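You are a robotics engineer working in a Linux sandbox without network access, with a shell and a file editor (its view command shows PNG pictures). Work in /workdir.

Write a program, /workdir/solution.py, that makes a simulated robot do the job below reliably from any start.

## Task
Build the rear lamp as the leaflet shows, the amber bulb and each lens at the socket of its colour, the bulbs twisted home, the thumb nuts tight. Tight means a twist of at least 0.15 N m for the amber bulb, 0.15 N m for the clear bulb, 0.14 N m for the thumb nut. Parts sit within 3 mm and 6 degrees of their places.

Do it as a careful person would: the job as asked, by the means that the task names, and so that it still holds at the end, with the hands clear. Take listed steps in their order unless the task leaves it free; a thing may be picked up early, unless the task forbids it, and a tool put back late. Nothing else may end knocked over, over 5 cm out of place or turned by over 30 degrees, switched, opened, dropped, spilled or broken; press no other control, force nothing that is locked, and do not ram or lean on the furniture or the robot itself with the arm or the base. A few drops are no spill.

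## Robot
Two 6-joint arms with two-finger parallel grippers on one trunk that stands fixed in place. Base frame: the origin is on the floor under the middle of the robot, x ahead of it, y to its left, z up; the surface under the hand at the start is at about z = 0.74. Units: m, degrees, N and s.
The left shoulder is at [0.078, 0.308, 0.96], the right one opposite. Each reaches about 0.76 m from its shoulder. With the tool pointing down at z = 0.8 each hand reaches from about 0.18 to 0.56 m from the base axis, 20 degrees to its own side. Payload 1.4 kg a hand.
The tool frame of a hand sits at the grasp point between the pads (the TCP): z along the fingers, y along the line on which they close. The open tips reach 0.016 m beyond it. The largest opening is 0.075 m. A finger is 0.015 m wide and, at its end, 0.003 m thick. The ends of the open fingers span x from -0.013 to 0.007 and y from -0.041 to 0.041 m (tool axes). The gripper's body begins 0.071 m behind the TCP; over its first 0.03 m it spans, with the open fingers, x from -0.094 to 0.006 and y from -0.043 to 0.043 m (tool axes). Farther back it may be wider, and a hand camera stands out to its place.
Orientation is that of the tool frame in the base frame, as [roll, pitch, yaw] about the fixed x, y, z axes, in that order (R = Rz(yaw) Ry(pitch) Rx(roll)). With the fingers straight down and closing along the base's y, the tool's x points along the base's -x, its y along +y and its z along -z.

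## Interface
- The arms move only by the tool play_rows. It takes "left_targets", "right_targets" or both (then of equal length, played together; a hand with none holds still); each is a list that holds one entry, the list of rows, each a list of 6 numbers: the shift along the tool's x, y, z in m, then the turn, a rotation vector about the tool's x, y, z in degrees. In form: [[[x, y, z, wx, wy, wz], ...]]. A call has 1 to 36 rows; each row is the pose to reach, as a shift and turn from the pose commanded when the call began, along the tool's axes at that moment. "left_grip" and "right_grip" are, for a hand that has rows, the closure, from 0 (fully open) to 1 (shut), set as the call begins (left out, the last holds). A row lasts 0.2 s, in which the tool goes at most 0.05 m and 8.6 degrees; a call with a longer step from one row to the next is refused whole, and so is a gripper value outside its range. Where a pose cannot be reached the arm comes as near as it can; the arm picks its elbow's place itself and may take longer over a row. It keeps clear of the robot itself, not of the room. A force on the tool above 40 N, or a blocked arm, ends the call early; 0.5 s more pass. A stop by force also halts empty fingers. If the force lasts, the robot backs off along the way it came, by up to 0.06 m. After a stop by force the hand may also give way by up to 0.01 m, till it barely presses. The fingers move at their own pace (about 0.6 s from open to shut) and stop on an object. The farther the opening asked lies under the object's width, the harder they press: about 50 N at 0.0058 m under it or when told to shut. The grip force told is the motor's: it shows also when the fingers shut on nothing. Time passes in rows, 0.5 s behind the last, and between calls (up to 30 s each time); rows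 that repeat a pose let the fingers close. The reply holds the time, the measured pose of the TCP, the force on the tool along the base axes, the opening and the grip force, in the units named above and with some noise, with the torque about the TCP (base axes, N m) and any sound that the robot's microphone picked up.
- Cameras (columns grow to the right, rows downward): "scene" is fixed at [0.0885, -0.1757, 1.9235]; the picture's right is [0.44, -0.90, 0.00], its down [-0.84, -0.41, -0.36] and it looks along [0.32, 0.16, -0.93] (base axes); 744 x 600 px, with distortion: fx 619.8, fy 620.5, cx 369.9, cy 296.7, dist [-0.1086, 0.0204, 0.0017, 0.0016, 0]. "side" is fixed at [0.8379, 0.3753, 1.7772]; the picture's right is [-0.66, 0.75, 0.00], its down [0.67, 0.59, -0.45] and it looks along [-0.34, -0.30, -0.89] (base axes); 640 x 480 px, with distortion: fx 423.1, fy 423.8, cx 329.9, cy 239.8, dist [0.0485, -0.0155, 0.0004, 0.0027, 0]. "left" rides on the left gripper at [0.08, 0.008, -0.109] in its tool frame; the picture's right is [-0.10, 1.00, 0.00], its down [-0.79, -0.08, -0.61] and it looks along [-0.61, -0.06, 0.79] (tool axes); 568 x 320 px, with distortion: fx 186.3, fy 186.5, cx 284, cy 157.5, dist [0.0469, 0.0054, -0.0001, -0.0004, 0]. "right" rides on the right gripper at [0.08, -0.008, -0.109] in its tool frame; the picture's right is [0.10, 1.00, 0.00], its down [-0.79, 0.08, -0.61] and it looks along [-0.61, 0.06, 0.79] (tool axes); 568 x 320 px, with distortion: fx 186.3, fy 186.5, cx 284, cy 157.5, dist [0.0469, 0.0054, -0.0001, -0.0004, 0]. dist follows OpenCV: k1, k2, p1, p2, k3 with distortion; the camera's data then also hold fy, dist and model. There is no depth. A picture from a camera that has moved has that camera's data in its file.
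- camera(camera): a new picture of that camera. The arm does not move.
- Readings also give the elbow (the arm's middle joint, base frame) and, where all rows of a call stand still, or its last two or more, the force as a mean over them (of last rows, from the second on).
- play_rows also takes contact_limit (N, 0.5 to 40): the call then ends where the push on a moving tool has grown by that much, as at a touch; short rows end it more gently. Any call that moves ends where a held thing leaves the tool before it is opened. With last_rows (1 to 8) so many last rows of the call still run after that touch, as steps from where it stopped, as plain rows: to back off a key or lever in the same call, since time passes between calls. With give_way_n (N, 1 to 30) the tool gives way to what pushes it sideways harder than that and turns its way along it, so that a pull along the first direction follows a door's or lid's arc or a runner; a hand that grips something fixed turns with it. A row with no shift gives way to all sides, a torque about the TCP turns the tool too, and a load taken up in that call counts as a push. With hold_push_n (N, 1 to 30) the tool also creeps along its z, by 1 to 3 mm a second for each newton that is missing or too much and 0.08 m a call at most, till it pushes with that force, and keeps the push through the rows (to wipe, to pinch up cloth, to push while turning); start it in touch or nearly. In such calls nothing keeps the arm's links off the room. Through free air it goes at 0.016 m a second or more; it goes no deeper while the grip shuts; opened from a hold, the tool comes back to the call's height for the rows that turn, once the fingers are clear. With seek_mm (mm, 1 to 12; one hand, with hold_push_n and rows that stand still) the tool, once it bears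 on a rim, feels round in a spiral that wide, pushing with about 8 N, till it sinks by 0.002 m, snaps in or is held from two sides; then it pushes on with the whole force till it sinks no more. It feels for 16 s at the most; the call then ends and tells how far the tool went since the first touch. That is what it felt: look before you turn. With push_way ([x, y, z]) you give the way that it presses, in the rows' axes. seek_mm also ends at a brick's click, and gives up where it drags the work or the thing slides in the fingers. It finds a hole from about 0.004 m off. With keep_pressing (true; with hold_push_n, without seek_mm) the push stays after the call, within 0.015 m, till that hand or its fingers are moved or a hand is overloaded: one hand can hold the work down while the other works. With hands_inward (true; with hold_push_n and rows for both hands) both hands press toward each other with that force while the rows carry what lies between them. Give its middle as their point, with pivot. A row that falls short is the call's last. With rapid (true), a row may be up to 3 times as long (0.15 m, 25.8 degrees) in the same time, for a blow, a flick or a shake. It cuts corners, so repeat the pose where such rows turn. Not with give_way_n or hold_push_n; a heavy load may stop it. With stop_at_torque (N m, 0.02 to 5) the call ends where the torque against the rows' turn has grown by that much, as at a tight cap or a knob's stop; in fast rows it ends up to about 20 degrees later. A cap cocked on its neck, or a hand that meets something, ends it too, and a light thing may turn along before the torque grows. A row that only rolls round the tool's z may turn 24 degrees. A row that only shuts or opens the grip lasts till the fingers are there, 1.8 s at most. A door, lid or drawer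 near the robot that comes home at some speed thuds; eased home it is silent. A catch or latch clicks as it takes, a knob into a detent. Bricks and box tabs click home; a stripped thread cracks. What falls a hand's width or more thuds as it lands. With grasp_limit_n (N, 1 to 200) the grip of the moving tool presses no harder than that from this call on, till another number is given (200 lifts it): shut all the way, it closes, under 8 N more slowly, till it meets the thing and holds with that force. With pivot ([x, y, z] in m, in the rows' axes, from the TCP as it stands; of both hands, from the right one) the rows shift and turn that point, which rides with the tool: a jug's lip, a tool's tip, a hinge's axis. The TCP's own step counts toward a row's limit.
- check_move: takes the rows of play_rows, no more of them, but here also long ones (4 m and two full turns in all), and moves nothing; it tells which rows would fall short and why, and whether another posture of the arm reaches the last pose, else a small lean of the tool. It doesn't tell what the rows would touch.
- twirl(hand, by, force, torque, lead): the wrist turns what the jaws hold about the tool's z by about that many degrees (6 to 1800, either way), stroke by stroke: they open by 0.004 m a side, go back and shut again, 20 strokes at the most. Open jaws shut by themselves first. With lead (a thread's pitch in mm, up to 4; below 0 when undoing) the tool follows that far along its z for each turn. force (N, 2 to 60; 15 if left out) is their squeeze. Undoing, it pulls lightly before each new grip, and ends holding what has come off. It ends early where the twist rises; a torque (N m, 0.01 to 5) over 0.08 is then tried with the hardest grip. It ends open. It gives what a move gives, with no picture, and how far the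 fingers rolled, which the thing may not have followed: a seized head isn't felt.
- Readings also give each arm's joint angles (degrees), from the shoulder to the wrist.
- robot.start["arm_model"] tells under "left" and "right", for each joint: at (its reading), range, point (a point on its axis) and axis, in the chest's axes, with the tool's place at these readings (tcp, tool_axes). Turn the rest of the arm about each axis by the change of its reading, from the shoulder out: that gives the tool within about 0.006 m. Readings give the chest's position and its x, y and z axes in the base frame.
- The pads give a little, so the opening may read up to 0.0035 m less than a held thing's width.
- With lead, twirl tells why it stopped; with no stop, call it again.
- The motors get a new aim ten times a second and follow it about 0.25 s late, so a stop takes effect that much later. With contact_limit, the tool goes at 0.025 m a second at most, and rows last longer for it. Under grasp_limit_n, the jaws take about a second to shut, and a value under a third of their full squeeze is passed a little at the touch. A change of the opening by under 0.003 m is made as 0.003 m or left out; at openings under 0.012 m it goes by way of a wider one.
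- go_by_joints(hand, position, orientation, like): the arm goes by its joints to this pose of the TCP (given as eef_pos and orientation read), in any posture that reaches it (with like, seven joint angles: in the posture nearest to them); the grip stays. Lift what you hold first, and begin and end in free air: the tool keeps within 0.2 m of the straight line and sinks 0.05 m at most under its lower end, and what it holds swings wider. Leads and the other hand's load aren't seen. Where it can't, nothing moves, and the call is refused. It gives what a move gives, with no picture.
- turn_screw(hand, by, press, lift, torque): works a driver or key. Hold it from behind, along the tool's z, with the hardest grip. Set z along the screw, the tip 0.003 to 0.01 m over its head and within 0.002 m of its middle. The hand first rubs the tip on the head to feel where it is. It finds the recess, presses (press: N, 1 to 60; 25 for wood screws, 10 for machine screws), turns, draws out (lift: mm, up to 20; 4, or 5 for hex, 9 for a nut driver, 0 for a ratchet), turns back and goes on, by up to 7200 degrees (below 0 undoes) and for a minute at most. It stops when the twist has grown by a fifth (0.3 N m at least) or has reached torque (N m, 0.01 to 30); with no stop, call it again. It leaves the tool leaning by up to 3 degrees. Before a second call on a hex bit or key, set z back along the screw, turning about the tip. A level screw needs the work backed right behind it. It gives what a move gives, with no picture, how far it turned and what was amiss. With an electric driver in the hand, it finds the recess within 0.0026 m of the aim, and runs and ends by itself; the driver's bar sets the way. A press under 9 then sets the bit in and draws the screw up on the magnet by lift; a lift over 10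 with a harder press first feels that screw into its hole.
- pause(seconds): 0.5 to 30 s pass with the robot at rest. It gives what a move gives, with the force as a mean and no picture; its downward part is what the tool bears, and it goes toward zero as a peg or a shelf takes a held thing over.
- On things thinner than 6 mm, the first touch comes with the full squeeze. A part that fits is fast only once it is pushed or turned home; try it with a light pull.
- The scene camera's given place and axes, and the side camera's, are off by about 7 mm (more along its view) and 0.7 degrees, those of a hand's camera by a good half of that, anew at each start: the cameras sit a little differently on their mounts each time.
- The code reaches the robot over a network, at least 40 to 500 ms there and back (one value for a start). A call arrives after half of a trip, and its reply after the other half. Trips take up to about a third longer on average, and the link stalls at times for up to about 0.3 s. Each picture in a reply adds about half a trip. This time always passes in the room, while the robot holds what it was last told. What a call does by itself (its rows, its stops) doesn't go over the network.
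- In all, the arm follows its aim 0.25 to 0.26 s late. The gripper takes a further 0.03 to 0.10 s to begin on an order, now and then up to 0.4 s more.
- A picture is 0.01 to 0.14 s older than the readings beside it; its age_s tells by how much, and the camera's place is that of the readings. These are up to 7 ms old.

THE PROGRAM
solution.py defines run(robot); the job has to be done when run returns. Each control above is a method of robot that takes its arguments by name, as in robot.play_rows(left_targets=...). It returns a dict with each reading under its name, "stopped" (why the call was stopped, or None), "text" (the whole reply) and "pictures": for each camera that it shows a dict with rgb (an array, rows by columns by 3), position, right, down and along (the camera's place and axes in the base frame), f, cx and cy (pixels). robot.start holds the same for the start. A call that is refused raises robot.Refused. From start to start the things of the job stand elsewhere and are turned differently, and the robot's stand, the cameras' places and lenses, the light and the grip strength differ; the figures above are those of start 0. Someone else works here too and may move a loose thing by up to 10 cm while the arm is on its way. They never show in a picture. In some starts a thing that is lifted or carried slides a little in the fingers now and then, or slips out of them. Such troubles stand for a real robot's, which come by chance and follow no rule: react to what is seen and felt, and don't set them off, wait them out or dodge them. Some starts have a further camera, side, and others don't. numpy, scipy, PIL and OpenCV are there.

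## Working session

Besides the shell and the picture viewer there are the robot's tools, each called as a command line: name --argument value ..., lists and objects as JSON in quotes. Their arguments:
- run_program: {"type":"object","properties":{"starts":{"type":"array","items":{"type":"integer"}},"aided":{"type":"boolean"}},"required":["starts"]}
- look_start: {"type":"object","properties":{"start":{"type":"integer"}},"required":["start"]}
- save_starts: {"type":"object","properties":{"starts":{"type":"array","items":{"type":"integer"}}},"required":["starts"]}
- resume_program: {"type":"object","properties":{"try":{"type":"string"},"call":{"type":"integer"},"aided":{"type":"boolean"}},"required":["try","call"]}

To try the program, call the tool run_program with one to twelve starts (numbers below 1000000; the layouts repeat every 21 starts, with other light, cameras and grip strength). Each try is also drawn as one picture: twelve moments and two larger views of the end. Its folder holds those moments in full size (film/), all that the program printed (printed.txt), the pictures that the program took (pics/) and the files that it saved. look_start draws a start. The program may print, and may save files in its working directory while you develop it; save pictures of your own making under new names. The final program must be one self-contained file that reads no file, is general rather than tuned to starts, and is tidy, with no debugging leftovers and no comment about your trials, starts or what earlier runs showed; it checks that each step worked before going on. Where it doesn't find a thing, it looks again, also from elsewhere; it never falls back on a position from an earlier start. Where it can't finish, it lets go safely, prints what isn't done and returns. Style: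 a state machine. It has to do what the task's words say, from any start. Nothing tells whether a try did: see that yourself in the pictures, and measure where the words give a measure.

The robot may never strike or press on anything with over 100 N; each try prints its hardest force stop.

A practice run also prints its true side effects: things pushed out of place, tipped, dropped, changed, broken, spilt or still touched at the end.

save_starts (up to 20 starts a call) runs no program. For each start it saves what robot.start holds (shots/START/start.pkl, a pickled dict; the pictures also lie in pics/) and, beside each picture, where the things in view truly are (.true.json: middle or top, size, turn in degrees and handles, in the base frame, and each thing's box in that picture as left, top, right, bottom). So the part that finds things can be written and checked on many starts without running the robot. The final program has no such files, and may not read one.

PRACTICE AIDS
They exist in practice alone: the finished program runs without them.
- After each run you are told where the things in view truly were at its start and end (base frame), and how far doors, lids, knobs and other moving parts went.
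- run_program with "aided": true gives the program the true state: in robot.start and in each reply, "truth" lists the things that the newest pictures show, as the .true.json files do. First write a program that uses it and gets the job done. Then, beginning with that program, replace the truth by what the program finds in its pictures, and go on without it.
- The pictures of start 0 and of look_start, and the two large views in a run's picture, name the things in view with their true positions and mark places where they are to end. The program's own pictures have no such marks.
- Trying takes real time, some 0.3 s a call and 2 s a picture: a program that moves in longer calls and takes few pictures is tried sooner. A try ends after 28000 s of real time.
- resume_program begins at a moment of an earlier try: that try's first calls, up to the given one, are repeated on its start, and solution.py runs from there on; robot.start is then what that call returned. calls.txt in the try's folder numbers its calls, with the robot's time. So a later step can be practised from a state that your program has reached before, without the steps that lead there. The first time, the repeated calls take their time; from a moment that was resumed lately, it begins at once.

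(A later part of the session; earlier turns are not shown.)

```bash
cd /workdir && cat src/p3_vision.py
```

```text
# ---------------------------------------------------------------- seeing

class View:
    """A picture with its camera. T is the best estimate of the camera's pose."""

    def __init__(self, picture):
        self.rgb = np.ascontiguousarray(picture["rgb"])
        self.height, self.width = self.rgb.shape[:2]
        self.focal = np.array([picture["f"], picture.get("fy", picture["f"])])
        self.centre = np.array([picture["cx"], picture["cy"]])
        self.dist = np.array(picture.get("dist", np.zeros(5)), float)
        u, _, v = np.linalg.svd(np.c_[picture["right"], picture["down"], picture["along"]])
        self.told = pose(u @ v, picture["position"])
        self.T = self.told
        self.blind = np.zeros((self.height, self.width), np.uint8)
        self.lab = cv2.cvtColor(self.rgb.astype(np.float32) / 255, cv2.COLOR_RGB2Lab)
        light, a, b = cv2.split(self.lab)
        value = self.rgb.max(2).astype(np.float32)
        # Scaled so that a plain edge steps by one or more.
        self.channels = np.stack([-light / 10, value / 25, -b / 9, (a + 0.6 * b) / 12, light / 8, a / 4, b / 4])
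        self.slopes = {}

    def pixels(self, P):
        depth = np.maximum(P[..., 2], 1e-3)
        x, y = np.clip(P[..., 0] / depth, -2, 2), np.clip(P[..., 1] / depth, -2, 2)
        k1, k2, p1, p2, k3 = self.dist
        r2 = x * x + y * y
        f = 1 + r2 * (k1 + r2 * (k2 + r2 * k3))
        return np.stack([x * f + 2 * p1 * x * y + p2 * (r2 + 2 * x * x),
                         y * f + p1 * (r2 + 2 * y * y) + 2 * p2 * x * y], -1) * self.focal + self.centre

    def project(self, P):
        return self.pixels(apply(inv(self.T), P))

    def shows(self, P, border=3):
        """Whether points lie in the picture and clear of the gripper."""
        C = apply(inv(self.T), P)
        u = self.pixels(C)
        inside = (C[:, 2] > 0.02) & (u >= border).all(1) & (u < (self.width - border, self.height - border)).all(1)
        i = np.where(inside[:, None], u + 0.5, 0).astype(int)
        return inside & (self.blind[i[:, 1], i[:, 0]] == 0)

    def blank(self, P, margin):
        hull = cv2.convexHull(np.round(self.project(P)).astype(np.int32))
        cv2.fillConvexPoly(self.blind, hull, 1)
        cv2.polylines(self.blind, [hull], True, 1, 2 * margin + 1)

    def slope(self, blur):
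        """Gradients of the channels, scaled so that a step of one gives one at any blur."""
        if blur not in self.slopes:
            soft = np.stack([cv2.GaussianBlur(t, (0, 0), blur) for t in self.channels])
            self.slopes[blur] = np.stack(np.gradient(soft, axis=(2, 1)), -1) * np.float32(2.5 * np.hypot(blur, 1))
        return self.slopes[blur]


def edge_step(tone, steps):
    return norm(steps, axis=0) if tone == ANY else np.max(steps, axis=0)


class Contour:
    """The visible edges of a set of pieces at the pose T: where they fall in the picture, and how they move."""

    def __init__(self, view, pieces, T, others=()):
        eye = view.T[:3, 3]
        placed = [(shape, T @ offset) for shape, offset in pieces]
        found = []
        for shape, A in placed:
            E = shape.edges(apply(inv(A), eye))
            found.append(np.c_[apply(A, E[:, :3]), E[:, 3:6] @ A[:3, :3].T, E[:, 6:9] @ A[:3, :3].T, E[:, 9]])
        E = np.vstack(found)
        E = E[view.shows(E[:, :3])]
        E = E[~hidden(E[:, :3], eye, placed + list(others))]
        self.points, self.tone = E[:, :3], E[:, 9].astype(int)
        self.at = view.project(self.points)
        step = view.project(self.points + E[:, 3:6]) - self.at
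        normal = unit(np.c_[step[:, 1], -step[:, 0]])
        outward = view.project(self.points + E[:, 6:9] * 1e-4) - self.at
        self.normal = normal * np.sign((normal * outward).sum(1))[:, None]
        self.weight = np.minimum(norm(step, axis=1) / 2, 2)
        slide = np.stack([view.project(self.points + e * 1e-5) - self.at for e in np.eye(3)], -1) / 1e-5
        self.flow = np.concatenate([slide, np.cross((self.points - T[:3, 3])[:, None], slide)], -1)

    def match(self, view, reach):
        """For each point, the distance along its normal to the best edge, and whether there is one."""
        s = np.arange(-reach - 1, reach + 1.01, 0.5)
        along = np.c_[-self.normal[:, 1], self.normal[:, 0]]
        X = (self.at[:, None, None] + s[:, None, None] * self.normal[:, None, None]
             + np.array([-0.8, 0, 0.8])[:, None] * along[:, None, None])
        steps = np.zeros((len(X), len(s) - 4))
        for tone in np.unique(self.tone):
            rows = self.tone == tone
            v = np.array([map_coordinates(view.channels[c], [X[rows, ..., 1], X[rows, ..., 0]], order=1, mode="nearest")
                          for c in CHANNELS[tone]]).mean(-1)
            steps[rows] = edge_step(tone, v[..., :-4] - v[..., 4:])
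        s = s[2:-2]
        peaks = np.zeros(steps.shape, bool)
        peaks[:, 1:-1] = (steps[:, 1:-1] >= steps[:, :-2]) & (steps[:, 1:-1] > steps[:, 2:])
        merit = np.where(peaks, np.sqrt(np.maximum(steps, 0)) * np.exp(-0.5 * (s / reach) ** 2), 0)
        k, i = np.clip(merit.argmax(1), 1, len(s) - 2), np.arange(len(X))
        before, best, after = steps[i, k - 1], steps[i, k], steps[i, k + 1]
        fine = np.clip(0.5 * (before - after) / np.minimum(before - 2 * best + after, -1e-6), -0.5, 0.5)
        return s[k] + 0.5 * fine, (merit.max(1) > 0) & (best > 0.3)


def hidden(P, eye, placed):
    """Which points are hidden from the eye by the placed shapes."""
    sight = unit(eye - P)
    out = np.zeros(len(P), bool)
    for shape, A in placed:
        if not shape.hides:
            continue
        to_centre = apply(A, shape.centre) - P
        nearest = (to_centre * sight).sum(1)
        i = np.nonzero(~out & (norm(np.cross(to_centre, sight), axis=1) < shape.radius) & (nearest > -shape.radius))[0]
        if len(i):
            first = np.maximum(nearest[i] - shape.radius, 2 * MM)
            t = first[:, None] + np.arange(0, 2 * shape.radius, 2.5 * MM)
            inside = shape.distance(apply(inv(A), P[i, None] + t[..., None] * sight[i, None])) < -0.3 * MM
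            out[i] = (inside & (t < norm(eye - P[i], axis=1)[:, None])).any(1)
    return out


def coarse_search(view, contour, cov):
    """Tries a grid of poses over the ways in which the contour is most unsure; gives the best and the grid's step."""
    pick = np.linspace(0, len(contour.at) - 1, min(len(contour.at), 110)).astype(int)
    at, normal, weight, tone = (a[pick] for a in (contour.at, contour.normal, contour.weight, contour.tone))
    root = np.linalg.cholesky(cov + 1e-14 * np.eye(6))
    flow = contour.flow[pick] @ root
    across = np.einsum("nk,nkj->nj", normal, flow) * np.sqrt(weight / weight.sum())[:, None]
    _, sizes, ways = np.linalg.svd(across, full_matrices=False)
    step = 1.0
    while np.prod(2 * np.floor(3 * sizes / step) + 1) > 12000:
        step *= 1.2
    axes = [np.arange(-n, n + 1) * step / max(size, 1e-9) for size, n in zip(sizes, np.floor(3 * sizes / step))]
    grid = np.stack(np.meshgrid(*axes), -1).reshape(-1, 6)
    grid = grid[norm(grid, axis=1) < 3.6] @ ways
    u = np.round(at + np.einsum("nkj,gj->gnk", flow, grid)).astype(int)
    x, y = np.clip(u[..., 0], 0, view.width - 1), np.clip(u[..., 1], 0, view.height - 1)
    slopes = view.slope(float(np.ceil(step * 1.4) / 2))
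    fall = np.zeros(x.shape)
    for kind in np.unique(tone):
        rows = tone == kind
        steps = [-(slopes[c, y[:, rows], x[:, rows]] * normal[rows]).sum(-1) for c in CHANNELS[kind]]
        fall[:, rows] = np.clip(edge_step(kind, steps), -0.3, 4)
    merit = np.where(view.blind[y, x] | (x != u[..., 0]) | (y != u[..., 1]), 0.2, fall / (1 + np.abs(fall)))
    score = merit @ weight / weight.sum() - 0.004 * (grid ** 2).sum(1)
    return root @ grid[score.argmax()], step


CHANCE_FIT, LEAST_EVIDENCE = 0.35, 14


class Sighting:
    """A pose fitted to a picture. fit is the share of the visible contour that lies on edges."""

    def __init__(self, T, information=None, fit=0.0, length=0.0):
        self.T, self.information, self.fit, self.length = T, information, fit, length

    def good(self, fit=0.55, length=10):
        return self.fit >= fit and self.length >= length

    def evidence(self, handicap=0.0):
        """How much more of its contour lies on edges than would by chance."""
        return (self.fit - CHANCE_FIT - handicap) * self.length if self.good() else 0.0


def locate(view, pieces, T0, cov, others=()):
    """Fits the pieces, expected at T0 with the covariance cov, to the edges of the picture."""
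    T, step, window = T0, 1.0, cov
    for _ in range(2):
        contour = Contour(view, pieces, T, others)
        if len(contour.at) < 8:
            return Sighting(T0)
        d, step = coarse_search(view, contour, window)
        T = moved(T, d)
        if step < 1.5:
            break
        across = np.einsum("nk,nkj->nj", contour.normal, contour.flow)
        window = np.linalg.inv(np.linalg.inv(cov) + across.T @ across / len(across) / (1.5 * step) ** 2)
    # The seventh unknown is how many pixels the whole outline looks fatter than it is.
    prior = np.zeros((7, 7))
    prior[:6, :6], prior[6, 6] = np.linalg.inv(cov), 1 / 0.25 ** 2
    fat = 0.0
    for reach in (max(3.0, 2 * round(step)), 2.5, 2.0, 2.0):
        contour = Contour(view, pieces, T, others)
        if len(contour.at) < 8:
            return Sighting(T0)
        miss, found = contour.match(view, reach)
        J = np.c_[np.einsum("nk,nkj->nj", contour.normal, contour.flow), np.ones(len(miss))]
        length = contour.weight.sum()
        trust = contour.weight * found * min(1, 40 / length) / 0.35 ** 2
        x, start = np.r_[np.zeros(6), fat], np.r_[gap(T0, T), 0]
        for _ in range(6):
            w = trust / (1 + ((miss - J @ x) / (reach / 4)) ** 2)
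            data = J.T @ (J * w[:, None])
            x = np.linalg.solve(data + prior, J.T @ (w * miss) - prior @ start)
        T, fat = moved(T, x[:6]), x[6]
    information = data[:6, :6] - np.outer(data[:6, 6], data[:6, 6]) / (data[6, 6] + prior[6, 6])
    fit = contour.weight[found & (np.abs(miss - J @ x) < 0.8)].sum() / length
    return Sighting(T, information, fit, length)


# ---------------------------------------------------------------- what is known

class Belief:
    """One Kalman filter over the errors of both arms, of the cameras and of the places of all things."""

    def __init__(self):
        self.cov = np.zeros((0, 0))
        self.slots = {}

    def reset(self, owner, cov):
        if owner not in self.slots:
            self.slots[owner] = slice(len(self.cov), len(self.cov) + len(cov))
            self.cov = np.pad(self.cov, (0, len(cov)))
        s = self.slots[owner]
        self.cov[s], self.cov[:, s] = 0, 0
        self.cov[s, s] = cov

    def loosen(self, owner, cov):
        self.cov[self.slots[owner], self.slots[owner]] += cov

    def fade(self, owner, keep, variance):
        s = self.slots[owner]
        self.cov[s] *= keep[:, None]
        self.cov[:, s] *= keep
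        self.loosen(owner, np.diag((1 - keep ** 2) * variance))

    def rows(self, blocks):
        H = np.zeros((len(blocks[0][1]), len(self.cov)))
        for owner, block in blocks:
            H[:, self.slots[owner]] += block
        return H

    def expected(self, blocks):
        """Covariance of an apparent pose that hangs on the given (owner, Jacobian) blocks."""
        H = self.rows(blocks)
        return H @ self.cov @ H.T + spread(0.15, 0.15, 0.1, 0.1)

    def learn(self, blocks, residual, information):
        """Moves all owners until residual() is gone, and takes in what the picture told."""
        weigh = np.linalg.inv(self.expected(blocks))
        link = self.cov @ self.rows(blocks).T
        for _ in range(2):
            change = link @ weigh @ residual()
            for owner, s in self.slots.items():
                owner.nudge(change[s])
        self.cov -= link @ (weigh - weigh @ np.linalg.inv(weigh + information) @ weigh) @ link.T
        self.cov = (self.cov + self.cov.T) / 2


class Thing:
    """A rigid set of (shape, offset) pieces. It rides on its parent (an arm or a thing), if it has one."""

    def __init__(self, belief, name, shape, extras=()):
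        self.belief, self.name, self.shape, self.extras = belief, name, shape, list(extras)
        self.put(np.eye(4), np.zeros((6, 6)))

    def put(self, T, cov, parent=None):
        self.parent, self.local = parent, T if parent is None else inv(parent.T) @ T
        self.belief.reset(self, self.axes().T @ cov @ self.axes())

    def loosen(self, cov):
        self.belief.loosen(self, self.axes().T @ cov @ self.axes())

    def nudge(self, d):
        self.local = moved(self.local, d)

    def axes(self):
        return np.eye(6) if self.parent is None else np.kron(np.eye(2), self.parent.T[:3, :3])

    @property
    def T(self):
        return self.local if self.parent is None else self.parent.T @ self.local

    def blocks(self):
        """How its pose hangs on the unknowns of the belief."""
        if self.parent is None:
            return [(self, self.axes())]
        carry = lever(self.T[:3, 3] - self.parent.T[:3, 3])
        return [(self, self.axes())] + [(owner, carry @ block) for owner, block in self.parent.blocks()]

    def pieces(self):
        return [(self.shape, np.eye(4))] + self.extras

    def features(self):
        """The pieces by which it is found in a picture."""
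        return self.pieces()

    def placed(self):
        T = self.T
        return [(shape, T @ offset) for shape, offset in self.pieces()]

    def cloud(self):
        return np.vstack([apply(A, shape.cloud) for shape, A in self.placed()])

    def distance_to(self, T):
        """How far its points would move at most, were it at T."""
        return norm(apply(T, self.shape.cloud) - apply(self.T, self.shape.cloud), axis=1).max()

    def middle(self):
        return apply(self.T, self.shape.centre)
```

```bash
cd /workdir && cat src/p4_arm.py src/p4b_survey.py
```

```text
# ---------------------------------------------------------------- an arm

# The errors of an arm: zeros and gains of its joints, their sag, its foot, its camera's mount, and a rest that drifts.
ZERO, GAIN, SAG, FOOT, MOUNT, DRIFT = (slice(*ends) for ends in itertools.pairwise((0, 6, 12, 15, 21, 27, 33)))
DRIFT_VARIANCE = np.diag(spread(0.6, 0.6, 0.1, 0.1))
MID_POSTURE = rad([0, 35, 95, 50, 0, 0])
BACKLASH = rad([0.12, 0.08, 0.04, 0.03, 0.06, 0.08])
PARTING_SPEED = rad(6)
ROWS, ROW_TIME = 36, 0.2


class Trouble(Exception):
    """Something is not as expected; the robot has to step back and look again."""


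def overhang(q):
    """How far the hand stands out from the shoulder, the elbow and the wrist."""
    links = np.sin(np.cumsum(q[..., 1:4], -1) - (0, ELBOW_BEND, 0)) * (UPPER_ARM, FOREARM, 0.2)
    return np.cumsum(links[..., ::-1], -1)[..., ::-1]


def eased(length, step):
    """Fractions of a way that start and end gently and advance by step at most."""
    n = 1
    while True:
        pace = np.minimum(np.minimum(np.arange(1, n + 1), np.arange(n, 0, -1)) / 3, 1)
        if pace.sum() * step >= length:
            return np.cumsum(pace) / pace.sum()
        n += 1


class Arm:
    """Joint readings q, the true tool pose T that they stand for, and moves that allow for the joints' friction."""

    def __init__(self, robot, hand, belief):
        self.robot, self.hand, self.belief = robot, hand, belief
        self.errors, self.play_taken = np.zeros(DRIFT.stop), np.zeros(6)
        self.q, self.held, self.held_width = None, None, 0.0
        self.read(robot.start)
        self.aim, self.aim_known = self.q.copy(), False
        self.mount = inv(forward(hand, self.q)[0]) @ View(robot.start["pictures"][hand]).told
        self.drag_scale = np.ones((2, 6))
        self.seen_at = self.q.copy()
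        belief.reset(self, self.prior())

    def prior(self):
        sigma = np.r_[rad([1, 1, 1, 4, 4, 4]), [0.006] * 6, rad([0.8] * 3), [7 * MM] * 3, rad([0.3, 0.3, 0.01]),
                      [3 * MM] * 3, rad([0.4] * 3), np.sqrt(DRIFT_VARIANCE)]
        # The wrong zeros turn the hand, but leave its tip near its place.
        mix, T = np.eye(len(sigma)), forward(self.hand, MID_POSTURE)[0]
        for j, dq in enumerate(np.eye(6) * 1e-5):
            mix[FOOT, j][:3] = -gap(T, forward(self.hand, MID_POSTURE + dq)[0])[:3] / 1e-5
        return mix @ np.diag(sigma ** 2) @ mix.T

    # The model of the arm

    def slip(self, q, errors):
        """True joint angles less their readings."""
        d = errors[ZERO] + errors[GAIN] * (q - MID_POSTURE)
        d[..., 1:4] += errors[SAG] * (overhang(q) - overhang(MID_POSTURE))
        return d

    def foot(self, errors):
        home = pose(p=ARM_BASE[self.hand])
        return moved(home, errors[FOOT]) @ inv(home)

    def tool(self, errors):
        q = self.q - self.play_taken + self.slip(self.q, errors)
        return moved(self.foot(errors) @ forward(self.hand, q)[0], errors[DRIFT])

    def tool_at(self, q):
        true = forward(self.hand, q + self.slip(q, self.errors))[0]
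        return moved(self.foot(self.errors) @ true, self.errors[DRIFT])

    def camera(self, errors):
        return self.tool(errors) @ moved(self.mount, errors[MOUNT])

    def reading_for(self, T):
        q = inverse(self.hand, inv(self.foot(self.errors)) @ moved(T, -self.errors[DRIFT]))
        return q - self.slip(q - self.slip(q, self.errors), self.errors)

    def jacobian(self, model):
        T = model(self.errors)
        return np.array([gap(T, model(self.errors + d)) for d in np.eye(len(self.errors)) * 1e-6]).T / 1e-6

    def blocks(self):
        return [(self, self.jacobian(self.tool))]

    def nudge(self, d):
        self.errors = self.errors + d
        self.T = self.tool(self.errors)

    # Readings

    def read(self, reply):
        hand = self.hand
        turn = Rotation.from_euler("xyz", reply[f"{hand}_orientation"], degrees=True).as_matrix()
        j, flip = reply[f"{hand}_joint angles"], -SIDE[hand]
        told = rad([flip * j[0], j[1], j[3], j[4], flip * (j[5] - 90), flip * j[6]])
        self.set_joints(self.refined(told, pose(turn, reply[f"{hand}_eef_pos"]), rad(0.4)))
        self.width, self.squeeze = reply[f"{hand}_grip_width"], reply[f"{hand}_gripper_force"]
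        self.force, self.moment = np.array(reply[f"{hand}_contact_force"]), np.array(reply[f"{hand}_moment"])

    def refined(self, q, T, most):
        """The joint angles for a pose as read, unless they are far from the rougher angles q."""
        fine = inverse(self.hand, T)
        return fine if np.abs(fine - q).max() < most else q

    def set_joints(self, q):
        if self.q is not None:
            self.play_taken = np.clip(self.play_taken + q - self.q, -BACKLASH, BACKLASH)
        self.q = q
        self.T = self.tool(self.errors)

    def picture(self):
        for _ in range(3):
            view = View(self.robot.camera(camera=self.hand)["pictures"][self.hand])
            told = view.told @ inv(self.mount)
            if norm(gap(forward(self.hand, self.q)[0], told)[:3]) < 2.5 * MM:
                self.set_joints(self.refined(self.q, told, rad(1)))
                break
            self.read(self.robot.pause(seconds=1))
        keep = np.ones(len(self.errors))
        keep[DRIFT] = np.exp(-norm((self.q - self.seen_at) * (1, 1, 1, 0.5, 0.5, 0.3)) / rad(40))
        self.belief.fade(self, keep, np.r_[np.zeros(DRIFT.start), DRIFT_VARIANCE])
        self.nudge(self.errors * (keep - 1))
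        self.seen_at = self.q.copy()
        view.T = self.camera(self.errors)
        return view

    def bulk(self):
        """Sets of points that each span one piece of the arm."""
        joints, around = forward(self.hand, self.q)[1], box((-55, 55), (-55, 55), (-55, 55))
        return ([np.vstack([a + around, b + around]) for a, b in itertools.pairwise(joints)]
                + [apply(self.T, box((-125, 15), (-85, 85), (-190, 40))),
                   apply(self.T, box((0, 110), (-30, 30), (-140, -90)))])

    # Moves

    def drag(self, q, way):
        """How far the aim must lead joints that turn the given way."""
        load = np.abs(overhang(q))
        size = rad([0.3, 0.3 + 2.6 * load[0], 0.4 + 1.3 * load[1], 0.7, 0.65, 0.6])
        return way * size * np.where(way > 0, *self.drag_scale)

    def play(self, aims, grip=None, **options):
        """Plays rows of joint aims."""
        self.resync()
        aims = np.clip(aims, JOINT_LOW - rad(2), JOINT_HIGH + rad(2))
        poses = [forward(self.hand, self.aim)[0]]
        for q in aims:
            d = gap(poses[-1], forward(self.hand, q)[0])
            n = int(max(norm(d[:3]) / 0.048, norm(d[3:]) / rad(8.3))) + 1
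            poses += [moved(poses[-1], d * k / n) for k in range(1, n + 1)]
        if grip is not None:
            options[f"{self.hand}_grip"] = float(np.clip(1 - grip / OPENING, 0, 1))
        for first in range(0, len(poses) - 1, ROWS):
            steps = [inv(poses[first]) @ T for T in poses[first + 1:first + 1 + ROWS]]
            rows = [[*map(float, D[:3, 3]), *map(float, deg(rotvec(D[:3, :3])))] for D in steps]
            reply = self.robot.play_rows(**{f"{self.hand}_targets": [rows]}, **options)
            self.read(reply)
            if reply["stopped"] or "out of reach" in reply["text"]:
                self.aim_known = False
            if reply["stopped"]:
                raise Trouble(f"the {self.hand} arm stopped: {reply['stopped']}")
            if self.held and self.width < self.held_width / 2:
                raise Trouble(f"the {self.held.name} slipped out")
        self.aim = aims[-1]

    def resync(self):
        """Makes the aim known again, after a call that changed it by itself."""
        if not self.aim_known:
            T = forward(self.hand, self.q)[0]
            angles = Rotation.from_matrix(T[:3, :3]).as_euler("xyz", degrees=True)
            self.aim, self.aim_known = self.q.copy(), True
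            self.read(self.robot.go_by_joints(hand=self.hand, position=T[:3, 3].tolist(), orientation=angles.tolist()))

    def paced(self, path):
        """Adds rows where the true joints part quickly from their readings, which they do only at a slow pace."""
        if np.isnan(path).any():
            raise Trouble(f"the {self.hand} arm cannot reach that far")
        path = np.vstack([self.q, path])
        apart = np.nan_to_num(inverse(self.hand, np.array([self.tool_at(q) for q in path])) - path)
        counts = np.abs(np.diff(apart, axis=0)).max(1) // (PARTING_SPEED * ROW_TIME) + 1
        return [a + (b - a) * (k + 1) / n for a, b, n in zip(path, path[1:], counts) for k in range(int(n))]

    def follow(self, path, free=True):
        """Takes the joints through the given readings, leading each by its friction, which free moves measure."""
        self.resync()
        aims, at, way = [], self.q.copy(), np.zeros(6)
        for q in self.paced(path):
            turning = np.abs(q - at) > rad(0.08) + BACKLASH
            way = np.where(turning, np.sign(q - at), way)
            at = np.where(turning, q, at)
            aims.append(np.where(way == 0, self.aim, q + self.drag(q, way)))
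        self.play(aims)
        if free and self.aim_known:
            size = (self.aim - self.q) / self.drag(self.q, np.where(way == 0, 1, way))
            for j in np.nonzero(way)[0]:
                self.drag_scale[int(way[j] < 0), j] *= 1 + 0.3 * np.clip(size[j] - 1, -0.5, 0.5)

    def travel(self, stops, speed):
        """Goes through joint space by way of the readings stops."""
        path = []
        for start, goal in itertools.pairwise([self.q, *stops]):
            samples = [forward(self.hand, start + t * (goal - start))[0] for t in np.linspace(0, 1, 13)]
            steps = np.array([gap(A, B) for A, B in itertools.pairwise(samples)])
            length = 12 * np.maximum(norm(steps[:, :3], axis=1), 0.3 * norm(steps[:, 3:], axis=1)).max()
            path += [start + t * (goal - start) for t in eased(length, speed * ROW_TIME)]
        self.follow(path)

    def glide(self, T, speed=0.06, free=True):
        """Takes the tool along a straight line to the true pose T."""
        d = gap(self.T, T)
        length = max(norm(d[:3]), 0.2 * norm(d[3:]))
        self.follow([self.reading_for(moved(self.T, t * d)) for t in eased(length, speed * ROW_TIME)], free)

    def settle(self, T, across, up=np.inf):
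        """Comes down to T again and again in the same way, each time allowing for what it missed by before."""
        allowance = np.zeros(3)
        for _ in range(5):
            miss = gap(T, self.T)[:3]
            if norm(miss[:2]) < across and abs(miss[2]) < up:
                break
            allowance -= 0.5 * np.clip(miss, -5 * MM, 5 * MM)
            goal, above = (self.reading_for(shift(*allowance + UP * z) @ T) for z in (0, 8 * MM))
            if np.isnan([goal, above]).any():
                break
            way = np.where(goal > above, 1, -1)
            run_up = np.maximum(np.abs(goal - above), rad([0.5, 0, 0.5, 0.8, 0.8, 0.8])) * way
            lead = self.drag(goal, way)
            self.play([goal - run_up - lead] * 3 + [goal + lead - t * run_up for t in (1, 0.7, 0.4, 0.15, 0)])

    def sink(self, height):
        """Goes on straight down to a height, with the leads that the joints have."""
        way = [shift(z=t * (height - self.T[2, 3])) @ self.T for t in eased(abs(height - self.T[2, 3]), 5 * MM)]
        path = self.reading_for(np.array(way)) - self.reading_for(self.T) + self.q
        self.play(np.array(self.paced(path)) + self.aim - self.q)

    def open(self, width):
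        self.held = None
        for _ in range(3):
            self.play([self.q], grip=width)
            if abs(self.width - width) < 4 * MM:
                break

    def shut(self, force):
        for _ in range(4):
            before = self.width
            self.play([self.q], grip=0, grasp_limit_n=force)
            if self.squeeze > 0.3 * force and abs(self.width - before) < 0.7 * MM:
                break


class FixedCamera:
    """A camera in the room, whose true place is a little off its given one."""

    def __init__(self, robot, name, belief):
        self.robot, self.name, self.errors = robot, name, np.zeros(6)
        self.told = View(robot.start["pictures"][name]).told
        belief.reset(self, spread(7, 10, 0.7, 0.7))

    def camera(self, errors):
        return moved(self.told, errors)

    def jacobian(self, model):
        return np.eye(6)

    def nudge(self, d):
        self.errors = self.errors + d

    def picture(self):
        view = View(self.robot.camera(camera=self.name)["pictures"][self.name])
        view.T = self.camera(self.errors)
        return view


# ---------------------------------------------------------------- finding things on the bench

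class Overview:
    """Tells the stuffs in a picture by their colour against the bench, and finds things by their plan."""
    NEAR, REACHED, FAR, WIDE = 0.15, 0.83, 0.95, 0.8

    def __init__(self, view):
        self.view = view
        r, g, b = cv2.split(np.log(cv2.GaussianBlur(view.rgb.astype(np.float32), (0, 0), 0.6) + 8))
        colour = np.dstack([(r + g + b) / 3, r - g, b - g])
        P = self.grid(0.01, 0).reshape(-1, 3)
        P = P[view.shows(P) & (np.abs(P[:, 0] - 0.55) < 0.2) & (np.abs(P[:, 1]) < 0.55)]
        column, row = np.round(view.project(P)).astype(int).T
        x, y = np.meshgrid(np.linspace(-1, 1, view.width), np.linspace(-1, 1, view.height))
        terms, samples = np.dstack([x ** 0, x, y, x * x, x * y, y * y]), colour[row, column]
        bench = np.median(samples, 0)
        for tolerance in (1.5, 1, 0.7):
            plain = (np.abs(samples - bench) / (0.12, 0.05, 0.05)).max(1) < tolerance
            smooth = np.linalg.lstsq(terms[row, column][plain], samples[plain], rcond=None)[0]
            bench = terms[row, column] @ smooth
        light, red, blue = cv2.split((colour - terms @ smooth).astype(np.float32))
        grey = ramp(blue, 0.015, 0.05) * ramp(np.abs(red), 0.25, 0.12)
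        self.stuffs = {
            "bench": ramp(np.abs(light), 0.35, 0.25) * ramp(np.hypot(red, blue), 0.08, 0.05),
            "black": ramp(light, -0.4, -0.65) * grey,
            "blue": ramp(red, -0.3, -0.6) * ramp(blue, 0.25, 0.45),
            "grey": grey * ramp(light, -0.7, -0.45),
            "clear": grey * ramp(light, -0.3, -0.12),
            "wood": ramp(red, 0.08, 0.15) * ramp(red, 0.45, 0.35) * ramp(blue, -0.15, -0.25),
            "amber": ramp(red, 0.33, 0.42) * ramp(blue, -0.45, -0.65),
            "red": ramp(red, 0.5, 0.8) * ramp(blue, -0.6, -0.3),
            "chrome": np.maximum(ramp(light, -0.25, -0.45), grey * ramp(light, 0, -0.2))
                      * ramp(blue, -0.3, -0.15) * ramp(np.abs(red), 0.35, 0.2)}
        self.stuffs["other"] = 1 - self.stuffs["bench"]
        self.free = 1 - view.blind

    def grid(self, step, height):
        x, y = np.meshgrid(np.arange(self.NEAR, self.FAR, step), np.arange(-self.WIDE, self.WIDE, step), indexing="ij")
        return np.dstack([x, y, np.full_like(x, BENCH + height)])

    def sample(self, stuff, P):
        u = self.view.project(P).astype(np.float32)
        return cv2.remap(self.stuffs[stuff] * self.free, u[..., 0], u[..., 1], cv2.INTER_LINEAR)

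    def mean(self, stuff, P, places):
        """The share of a stuff at the points P of a thing, for each of its places x, y, yaw."""
        u = self.view.project(at_places(P, places)).astype(np.float32)
        return cv2.remap(self.stuffs[stuff], u[..., 0], u[..., 1], cv2.INTER_LINEAR).mean(1)

    def bench_edges(self):
        """The x of the bench's front, and the y of its right and its left end."""
        P = self.grid(2 * MM, 0)
        xs, ys, bench = P[:, 0, 0], P[0, :, 1], self.sample("bench", P)
        front = xs[np.argmax(cv2.blur(bench[:, np.abs(ys) < 0.45], (1, 3)).mean(1) > 0.4)]
        inside = ys[bench[(xs > front) & (xs < front + 0.4)].mean(0) > 0.4]
        return front, inside[0], inside[-1]

    def cover(self, P, margin=1, inside=True):
        """Rules out the part of the picture that the points span, or all but that part."""
        hull = cv2.convexHull(np.round(self.view.project(P)).astype(np.int32))
        mask = cv2.polylines(cv2.fillConvexPoly(np.zeros_like(self.free), hull, 1), [hull], True, 1, 2 * margin + 1)
        self.free = self.free * (mask != inside)

    def find(self, stuff, shape, poses, height, allowed=None):
        """The best score for the section of a shape at a height, in one of the poses about the origin, and its pose."""
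        long = shape.radius > 0.08
        step = 4 * MM if long else 2 * MM
        P = self.grid(step, height)
        plan, n = self.sample(stuff, P), int((shape.radius + 0.02) / step)
        x, y = np.mgrid[-n:n + 1, -n:n + 1] * step
        barred = P[..., 0] > self.REACHED if allowed is None else ~allowed(P)
        found = []
        for T in poses:
            local = apply(inv(T), np.dstack([x, y, np.full_like(x, BENCH + height)]))
            d = shape.distance(local)
            within, around = d < -0.5 * MM, (d > 3 * MM) & (d < 10 * MM)
            ends = np.abs(local[..., 0]) > shape.half[0] - shape.corner / 2 if long else x > 0
            kernel = within / within.sum() - sum(side / side.sum() for side in (around & ends, around & ~ends)) / 2
            score = np.where(barred, -1, cv2.filter2D(plan, -1, kernel, borderType=cv2.BORDER_REPLICATE))
            i = np.unravel_index(score.argmax(), score.shape)
            found.append((score[i], shift(*P[i][:2]) @ T))
        return max(found, key=lambda option: option[0])
```

```bash
cd /workdir && cat src/p5a_parts.py
```

```text
# ---------------------------------------------------------------- the things of the job

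class Status(enum.IntEnum):
    LOST = 0        # its place is unknown
    SPOTTED = 1     # found by its colour and plan
    KNOWN = 2       # its outline was fitted in a picture from nearby
    SEATED = 3      # in the lamp
    DONE = 4        # in the lamp, and checked or turned home


def turns(count, span=2 * np.pi):
    return [rot_z(a) for a in np.arange(count) * span / count]


ALL_ROUND = np.array([pose(R) for R in turns(36)])
END_FOR_END = np.array([pose(R) for R in turns(2)])
SEAT_TOLERANCE = 3.5 * MM

# A way to hold a part: the tool's pose in the part's frame.
Grip = collections.namedtuple("Grip", "tool cost")
# A way in which a part may lie, with its covariance; the unusual ones must fit better by their handicap.
Stance = collections.namedtuple("Stance", "T cov handicap")


def pinch(point, pitch, depth, yaw=0.0):
    """The tool, leant by pitch degrees, with a point between its pads and depth short of their tips."""
    return pose(pointing_down(yaw, rad(pitch), yaw), point) @ shift(z=depth - FINGER[0, 0])


def pinch_above(point, pitch, yaw=0.0):
    """As pinch, with the lowest corner of the tips at the height of the point."""
    G = pinch(point, pitch, 4 * MM, yaw)
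    return shift(z=point[2] - apply(G, TIP)[:, 2].min()) @ G


class Item(Thing):
    """A thing that is looked for on the bench, by its stuff and by its section at a height."""
    stuff, section, raised = "other", 0.0, 0.0
    headings = turns(45, np.pi)
    doubt = spread(5, 0.3, 0.1, 2)

    def __init__(self, belief, name, shape, extras=()):
        super().__init__(belief, name, shape, extras)
        self.status = Status.LOST

    def resting(self, R, x, y, floor=0.0):
        """Its pose with the axes R, its middle over x, y and its lowest point at the height floor."""
        p = (x, y, 0) - R @ self.shape.centre
        return pose(R, (p[0], p[1], BENCH + floor - (self.shape.cloud @ R[2]).min()))

    def spot(self, overview, world):
        poses = [self.resting(R, 0, 0, self.raised) for R in self.headings]
        return overview.find(self.stuff, self.shape, poses, self.raised + self.section)

    def stances(self, world):
        return [Stance(self.T, spread(30, 0.1, 0.1, 8), 0.15)]


class Leaflet(Item):
    """A sheet that leans back from its foot."""
    SLOPE = pose(rot_y(rad(-59)))

    def __init__(self, belief):
        super().__init__(belief, "leaflet", LEAFLET_FOOT, [(LEAFLET_SHEET, self.SLOPE @ shift(LEAFLET_SHEET.half[0]))])

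    def spot(self, overview, world):
        across, up = np.linspace(-0.2, 0.2, 9), (0.008, 0.04, 0.1, 0.17, 0.25)
        sheet = apply(self.SLOPE, [(s, y, 0) for s in up for y in across])
        beside = apply(self.SLOPE, [(s, y, 0) for s in up[:4] for y in (-0.225, 0.225)])
        before = np.array([(-0.01, y, 0) for y in across])
        front, right, left = world.edges
        best, reach = np.array([front + 0.45, (right + left) / 2, 0]), np.array([0.25, 0.45, rad(24)])
        for counts in ((37, 61, 13), (11, 11, 9)):
            places = best + reach * np.stack(np.meshgrid(*[np.linspace(-1, 1, n) for n in counts]), -1).reshape(-1, 3)
            inside, *outside = (overview.mean(self.stuff, P, places) for P in (sheet, beside, before))
            scores = inside - np.mean(outside, 0)
            best, reach = places[scores.argmax()], reach * 3 / counts
        return scores.max(), on_bench(*best)


class Block(Item):
    stuff, section = "wood", 6 * MM


class Rest(Item):
    """The rack that a plate lies on at the start."""

    def __init__(self, belief, plate):
        super().__init__(belief, f"rest of the {plate.name}", REST_SPINE,
                         [(REST_BAR, shift(x)) for x in (-0.115, -0.037, 0.037, 0.115)])
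        self.put(shift(z=-plate.raised) @ plate.T, spread(0.1, 0.1, 0.01, 0.01))
        self.status = Status.KNOWN


class Housing(Item):
    stuff, section = "black", 20 * MM

    def __init__(self, belief):
        glands = [(GLAND, spin @ shift(0.108, 0.047, 0.004)) for spin in END_FOR_END]
        super().__init__(belief, "housing", HOUSING,
                         glands + [(SOCKET, shift(x)) for x in SOCKETS] + [(STUD, shift(x)) for x in STUDS])
        self.sockets, self.fitted = {}, []

    def features(self):
        return self.pieces() + [(part.shape, part.local) for part in self.fitted]

    def spot(self, overview, world):
        top = next((plate for plate in (world.bezel, world.seal) if plate.parent is self), None)
        if top is None:
            score, T = super().spot(overview, world)
        else:
            poses = [on_bench(0, 0, heading(R[:, 0]), top.seat) for R in self.headings]
            score, T = overview.find(top.stuff, top.shape, poses, top.seat + top.section)
            T = shift(z=-top.seat) @ T
        return score, T @ END_FOR_END[int(T[:3, 0] @ self.T[:3, 0] < 0)]

    def read_sockets(self, view):
        """Tells the colour of each socket, if the picture shows all three."""
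        rings = [apply(self.T, circle(9.3 * MM, 26.5 * MM, 0, x)[:, :3]) for x in SOCKETS]
        if all(view.shows(ring).mean() > 0.7 for ring in rings):
            pixels = [np.round(view.project(ring[view.shows(ring)])).astype(int) for ring in rings]
            r, g, b = np.log([view.rgb[u[:, 1], u[:, 0]].mean(0) + 4 for u in pixels]).T
            clear = np.argmin(r - b)
            red, amber = sorted({0, 1, 2} - {clear}, key=lambda i: g[i] - b[i])
            self.sockets = {"amber": SOCKETS[amber], "red": SOCKETS[red], "clear": SOCKETS[clear]}


class Part(Item):
    """A loose part of the lamp. Heights are those of its foot over the bench, when it is over its seat:
    it hovers for a last look, is aimed down to aim, and has gone in if it is no higher than entered."""
    headings, spins = turns(1), ALL_ROUND
    side_tilt, presses = None, ()
    in_hand, in_seat = spread(1.2, 0.8, 1.5, 1.5), spread(0.8, 0.6, 1, 0.1)
    seat_x, most_turn, turned = 0.0, 0, 0.0

    def over_seat(self, housing, height, x=None):
        return housing.T @ shift(self.seat_x if x is None else x, 0, height)

    def upright(self, x, y, floor=0.0):
        return self.resting(np.eye(3), x, y, floor)

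    def on_side(self, x, y, count, floor=0.0):
        return [self.resting(R @ rot_y(rad(self.side_tilt)), x, y, floor) for R in turns(count)]

    def stance(self, T, cov, handicap):
        carry = lever(T[:3, 3] - apply(T, self.shape.centre))
        return Stance(T, carry @ cov @ carry.T, handicap)

    def stances(self, world):
        x, y, _ = self.middle()
        floors = world.floors(self)
        found = [self.stance(self.upright(x, y, floor), spread(7, 0.3, 0.2, 0.1), 0.03) for floor in floors]
        found += [self.stance(self.upright(x, y, floor), spread(7, 5, 9, 0.1), 0.1) for floor in floors[-1:]]
        if self.side_tilt:
            found += [self.stance(T, spread(7, 1, 3, 12), 0.15) for T in self.on_side(x, y, 12)]
        return found

    def stances_at_seats(self, world):
        """In each seat nearby, and caught on its way in."""
        found = []
        for x in world.seats(self):
            seat = self.over_seat(world.housing, self.seat, x)
            if norm(seat[:2, 3] - self.middle()[:2]) < 0.04:
                lean = min(15, deg(8 * MM / self.shape.radius))
                found += [Stance(seat, self.in_seat, 0.0), self.stance(shift(z=0.01) @ seat, spread(4, 7, lean, 1), 0.1)]
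        return found

    def set_downs(self, x, y):
        return [self.upright(x, y)]


class Reflector(Part):
    stuff, section, side_tilt = "chrome", 26 * MM, 62.8
    grips = [Grip(pinch_above((0, 0, 21.5 * MM), p), (p / 30) ** 2) for p in range(-45, 66, 5)]
    widths, opening, release, force = (46 * MM, 57 * MM), 68 * MM, 63 * MM, 15
    seat, hover, aim, entered = 8 * MM, 42 * MM, 6 * MM, 16 * MM

    def __init__(self, belief):
        super().__init__(belief, "reflector", REFLECTOR)


class Bulb(Part):
    side_tilt = 82
    grips = [Grip(pinch((0, 0, GLOBE), p, 6 * MM), (p / 50) ** 2) for p in range(-130, 131, 5)]
    widths, opening, release, force = (20 * MM, 28 * MM), 40 * MM, 36 * MM, 15
    seat, hover, aim, entered = 13 * MM, 36 * MM, 9 * MM, 19 * MM
    in_hand = spread(1.2, 0.8, 3, 3)
    easy_turn, most_turn, turn_opening = 40, 260, 38 * MM

    def __init__(self, belief, colour):
        super().__init__(belief, f"{colour} bulb", BULB[colour])
        self.colour, self.stuff = colour, "amber" if colour == "amber" else "grey"

    def spot(self, overview, world):
        found = [overview.find(self.stuff, self.shape, self.on_side(0, 0, 24), 11 * MM)]
        holes = world.bulb_holes()
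        if len(holes):
            found.append(overview.find(self.stuff, self.shape, [self.upright(0, 0, 4 * MM)], 4 * MM + GLOBE,
                                       lambda P: norm(P[..., None, :2] - holes, axis=-1).min(-1) < 7 * MM))
        return max(found, key=lambda option: option[0])

    def stances(self, world):
        x, y, _ = self.middle()
        found = [self.stance(T, spread(6, 1, 3, 12), 0.03)
                 for floor in world.floors(self) for T in self.on_side(x, y, 12, floor)]
        return found + [self.stance(self.upright(*hole, 4 * MM), spread(2.5, 1, 2, 0.1), 0.0)
                        for hole in world.bulb_holes() if norm(hole - (x, y)) < 0.035]

    def set_downs(self, x, y):
        return self.on_side(x, y, 8)

    def turn_grip(self, pitch, yaw):
        return pinch((0, 0, self.seat + GLOBE), pitch, 6.5 * MM, yaw)


class Lens(Part):
    section = 18 * MM
    grips = [Grip(pinch_above((0, 0, 11 * MM), p), (p / 30) ** 2) for p in range(-20, 56, 5)]
    widths, opening, release, force = (52 * MM, 62 * MM), 73 * MM, 67 * MM, 15
    seat, hover, aim, entered = 32 * MM, 52 * MM, 29 * MM, 35.5 * MM
    presses = [(0, 0, 38 * MM)]

    def __init__(self, belief, colour):
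        super().__init__(belief, f"{colour} lens", LENS[colour])
        self.colour = self.stuff = colour


class Nut(Part):
    stuff, section = "black", 9 * MM
    grips = [Grip(pinch_above((0, 0, 4 * MM), p), (p / 18) ** 2) for p in range(-10, 51, 5)]
    widths, opening, release, force = (15 * MM, 22 * MM), 36 * MM, 30 * MM, 20
    seat, hover, aim, entered = 48 * MM, 56 * MM, 43 * MM, 52 * MM
    in_hand = spread(1.5, 0.4, 0.7, 0.7)
    easy_turn, most_turn, turn_opening = 1800, 3400, 32 * MM

    def __init__(self, belief):
        super().__init__(belief, "thumb nut", NUT)

    def turn_grip(self, pitch, yaw):
        return pinch_above((0, 0, self.seat - min(self.turned / 360, 6) * MM + 5 * MM), pitch, yaw)


class Plate(Part):
    """Is held by the web between two holes, and drops the last of its way, as the fingers cannot follow."""
    headings, spins, raised = Item.headings, END_FOR_END, 17 * MM
    in_hand, in_seat = spread(1.5, 1, 1.5, 1.5), spread(0.8, 0.4, 0.08, 0.3)

    @staticmethod
    def web_grips(thickness):
        """The tips reach 6 mm under the plate, and the fingers cross it midway on the web."""
        grips, depth = [], 6 * MM + thickness / 2
        edges = np.vstack([np.linspace(TIP[0], TIP[1], 40), np.linspace(TIP[0], (FINGER_FRONT, 0, -0.01), 40),
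                           np.linspace(TIP[1], (FINGER[3, 1], 0, FINGER[3, 0]), 40)])
        for pitch, yaw in itertools.product(range(-30, 61, 3), (np.pi / 2, -np.pi / 2)):
            G = pinch_above((PITCH / 2 * MM, 0, -6 * MM), pitch, yaw)
            P = apply(G, edges)
            across = P[np.abs(P[:, 2] - P[:, 2].min() - depth) < 0.5 * MM, 1]
            grips.append(Grip(shift(y=-(across.min() + across.max()) / 2) @ G, (pitch / 30) ** 2))
        return grips

    def stances(self, world):
        x, y, _ = self.middle()
        R = rot_z(heading(self.T[:3, 0]))
        return [Stance(self.resting(R, x, y, self.raised), spread(25, 0.3, 0.2, 8), 0.1),
                Stance(self.T, spread(15, 10, 5, 8), 0.15)]

    def set_downs(self, x, y):
        return []


class Seal(Plate):
    stuff, section, grips = "blue", 1 * MM, Plate.web_grips(SEAL.height)
    widths, opening, release, force = (14 * MM, 29 * MM), 36 * MM, 27 * MM, 25
    seat, hover, aim, entered = 30 * MM, 66 * MM, 47 * MM, 53 * MM
    presses = [(x * MM, 0, SEAL.height) for x in (-PITCH / 2, PITCH / 2)]

    def __init__(self, belief):
        super().__init__(belief, "seal", SEAL)


class Bezel(Plate):
    stuff, section, grips = "grey", 4 * MM, Plate.web_grips(BEZEL.height)
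    widths, opening, release, force = (10 * MM, 25 * MM), 30 * MM, 20 * MM, 40
    seat, hover, aim, entered = 36 * MM, 80 * MM, 65 * MM, 71 * MM
    presses = [(x * MM, 0, BEZEL.height) for x in (-120, 120)]

    def __init__(self, belief):
        super().__init__(belief, "bezel", BEZEL)
```

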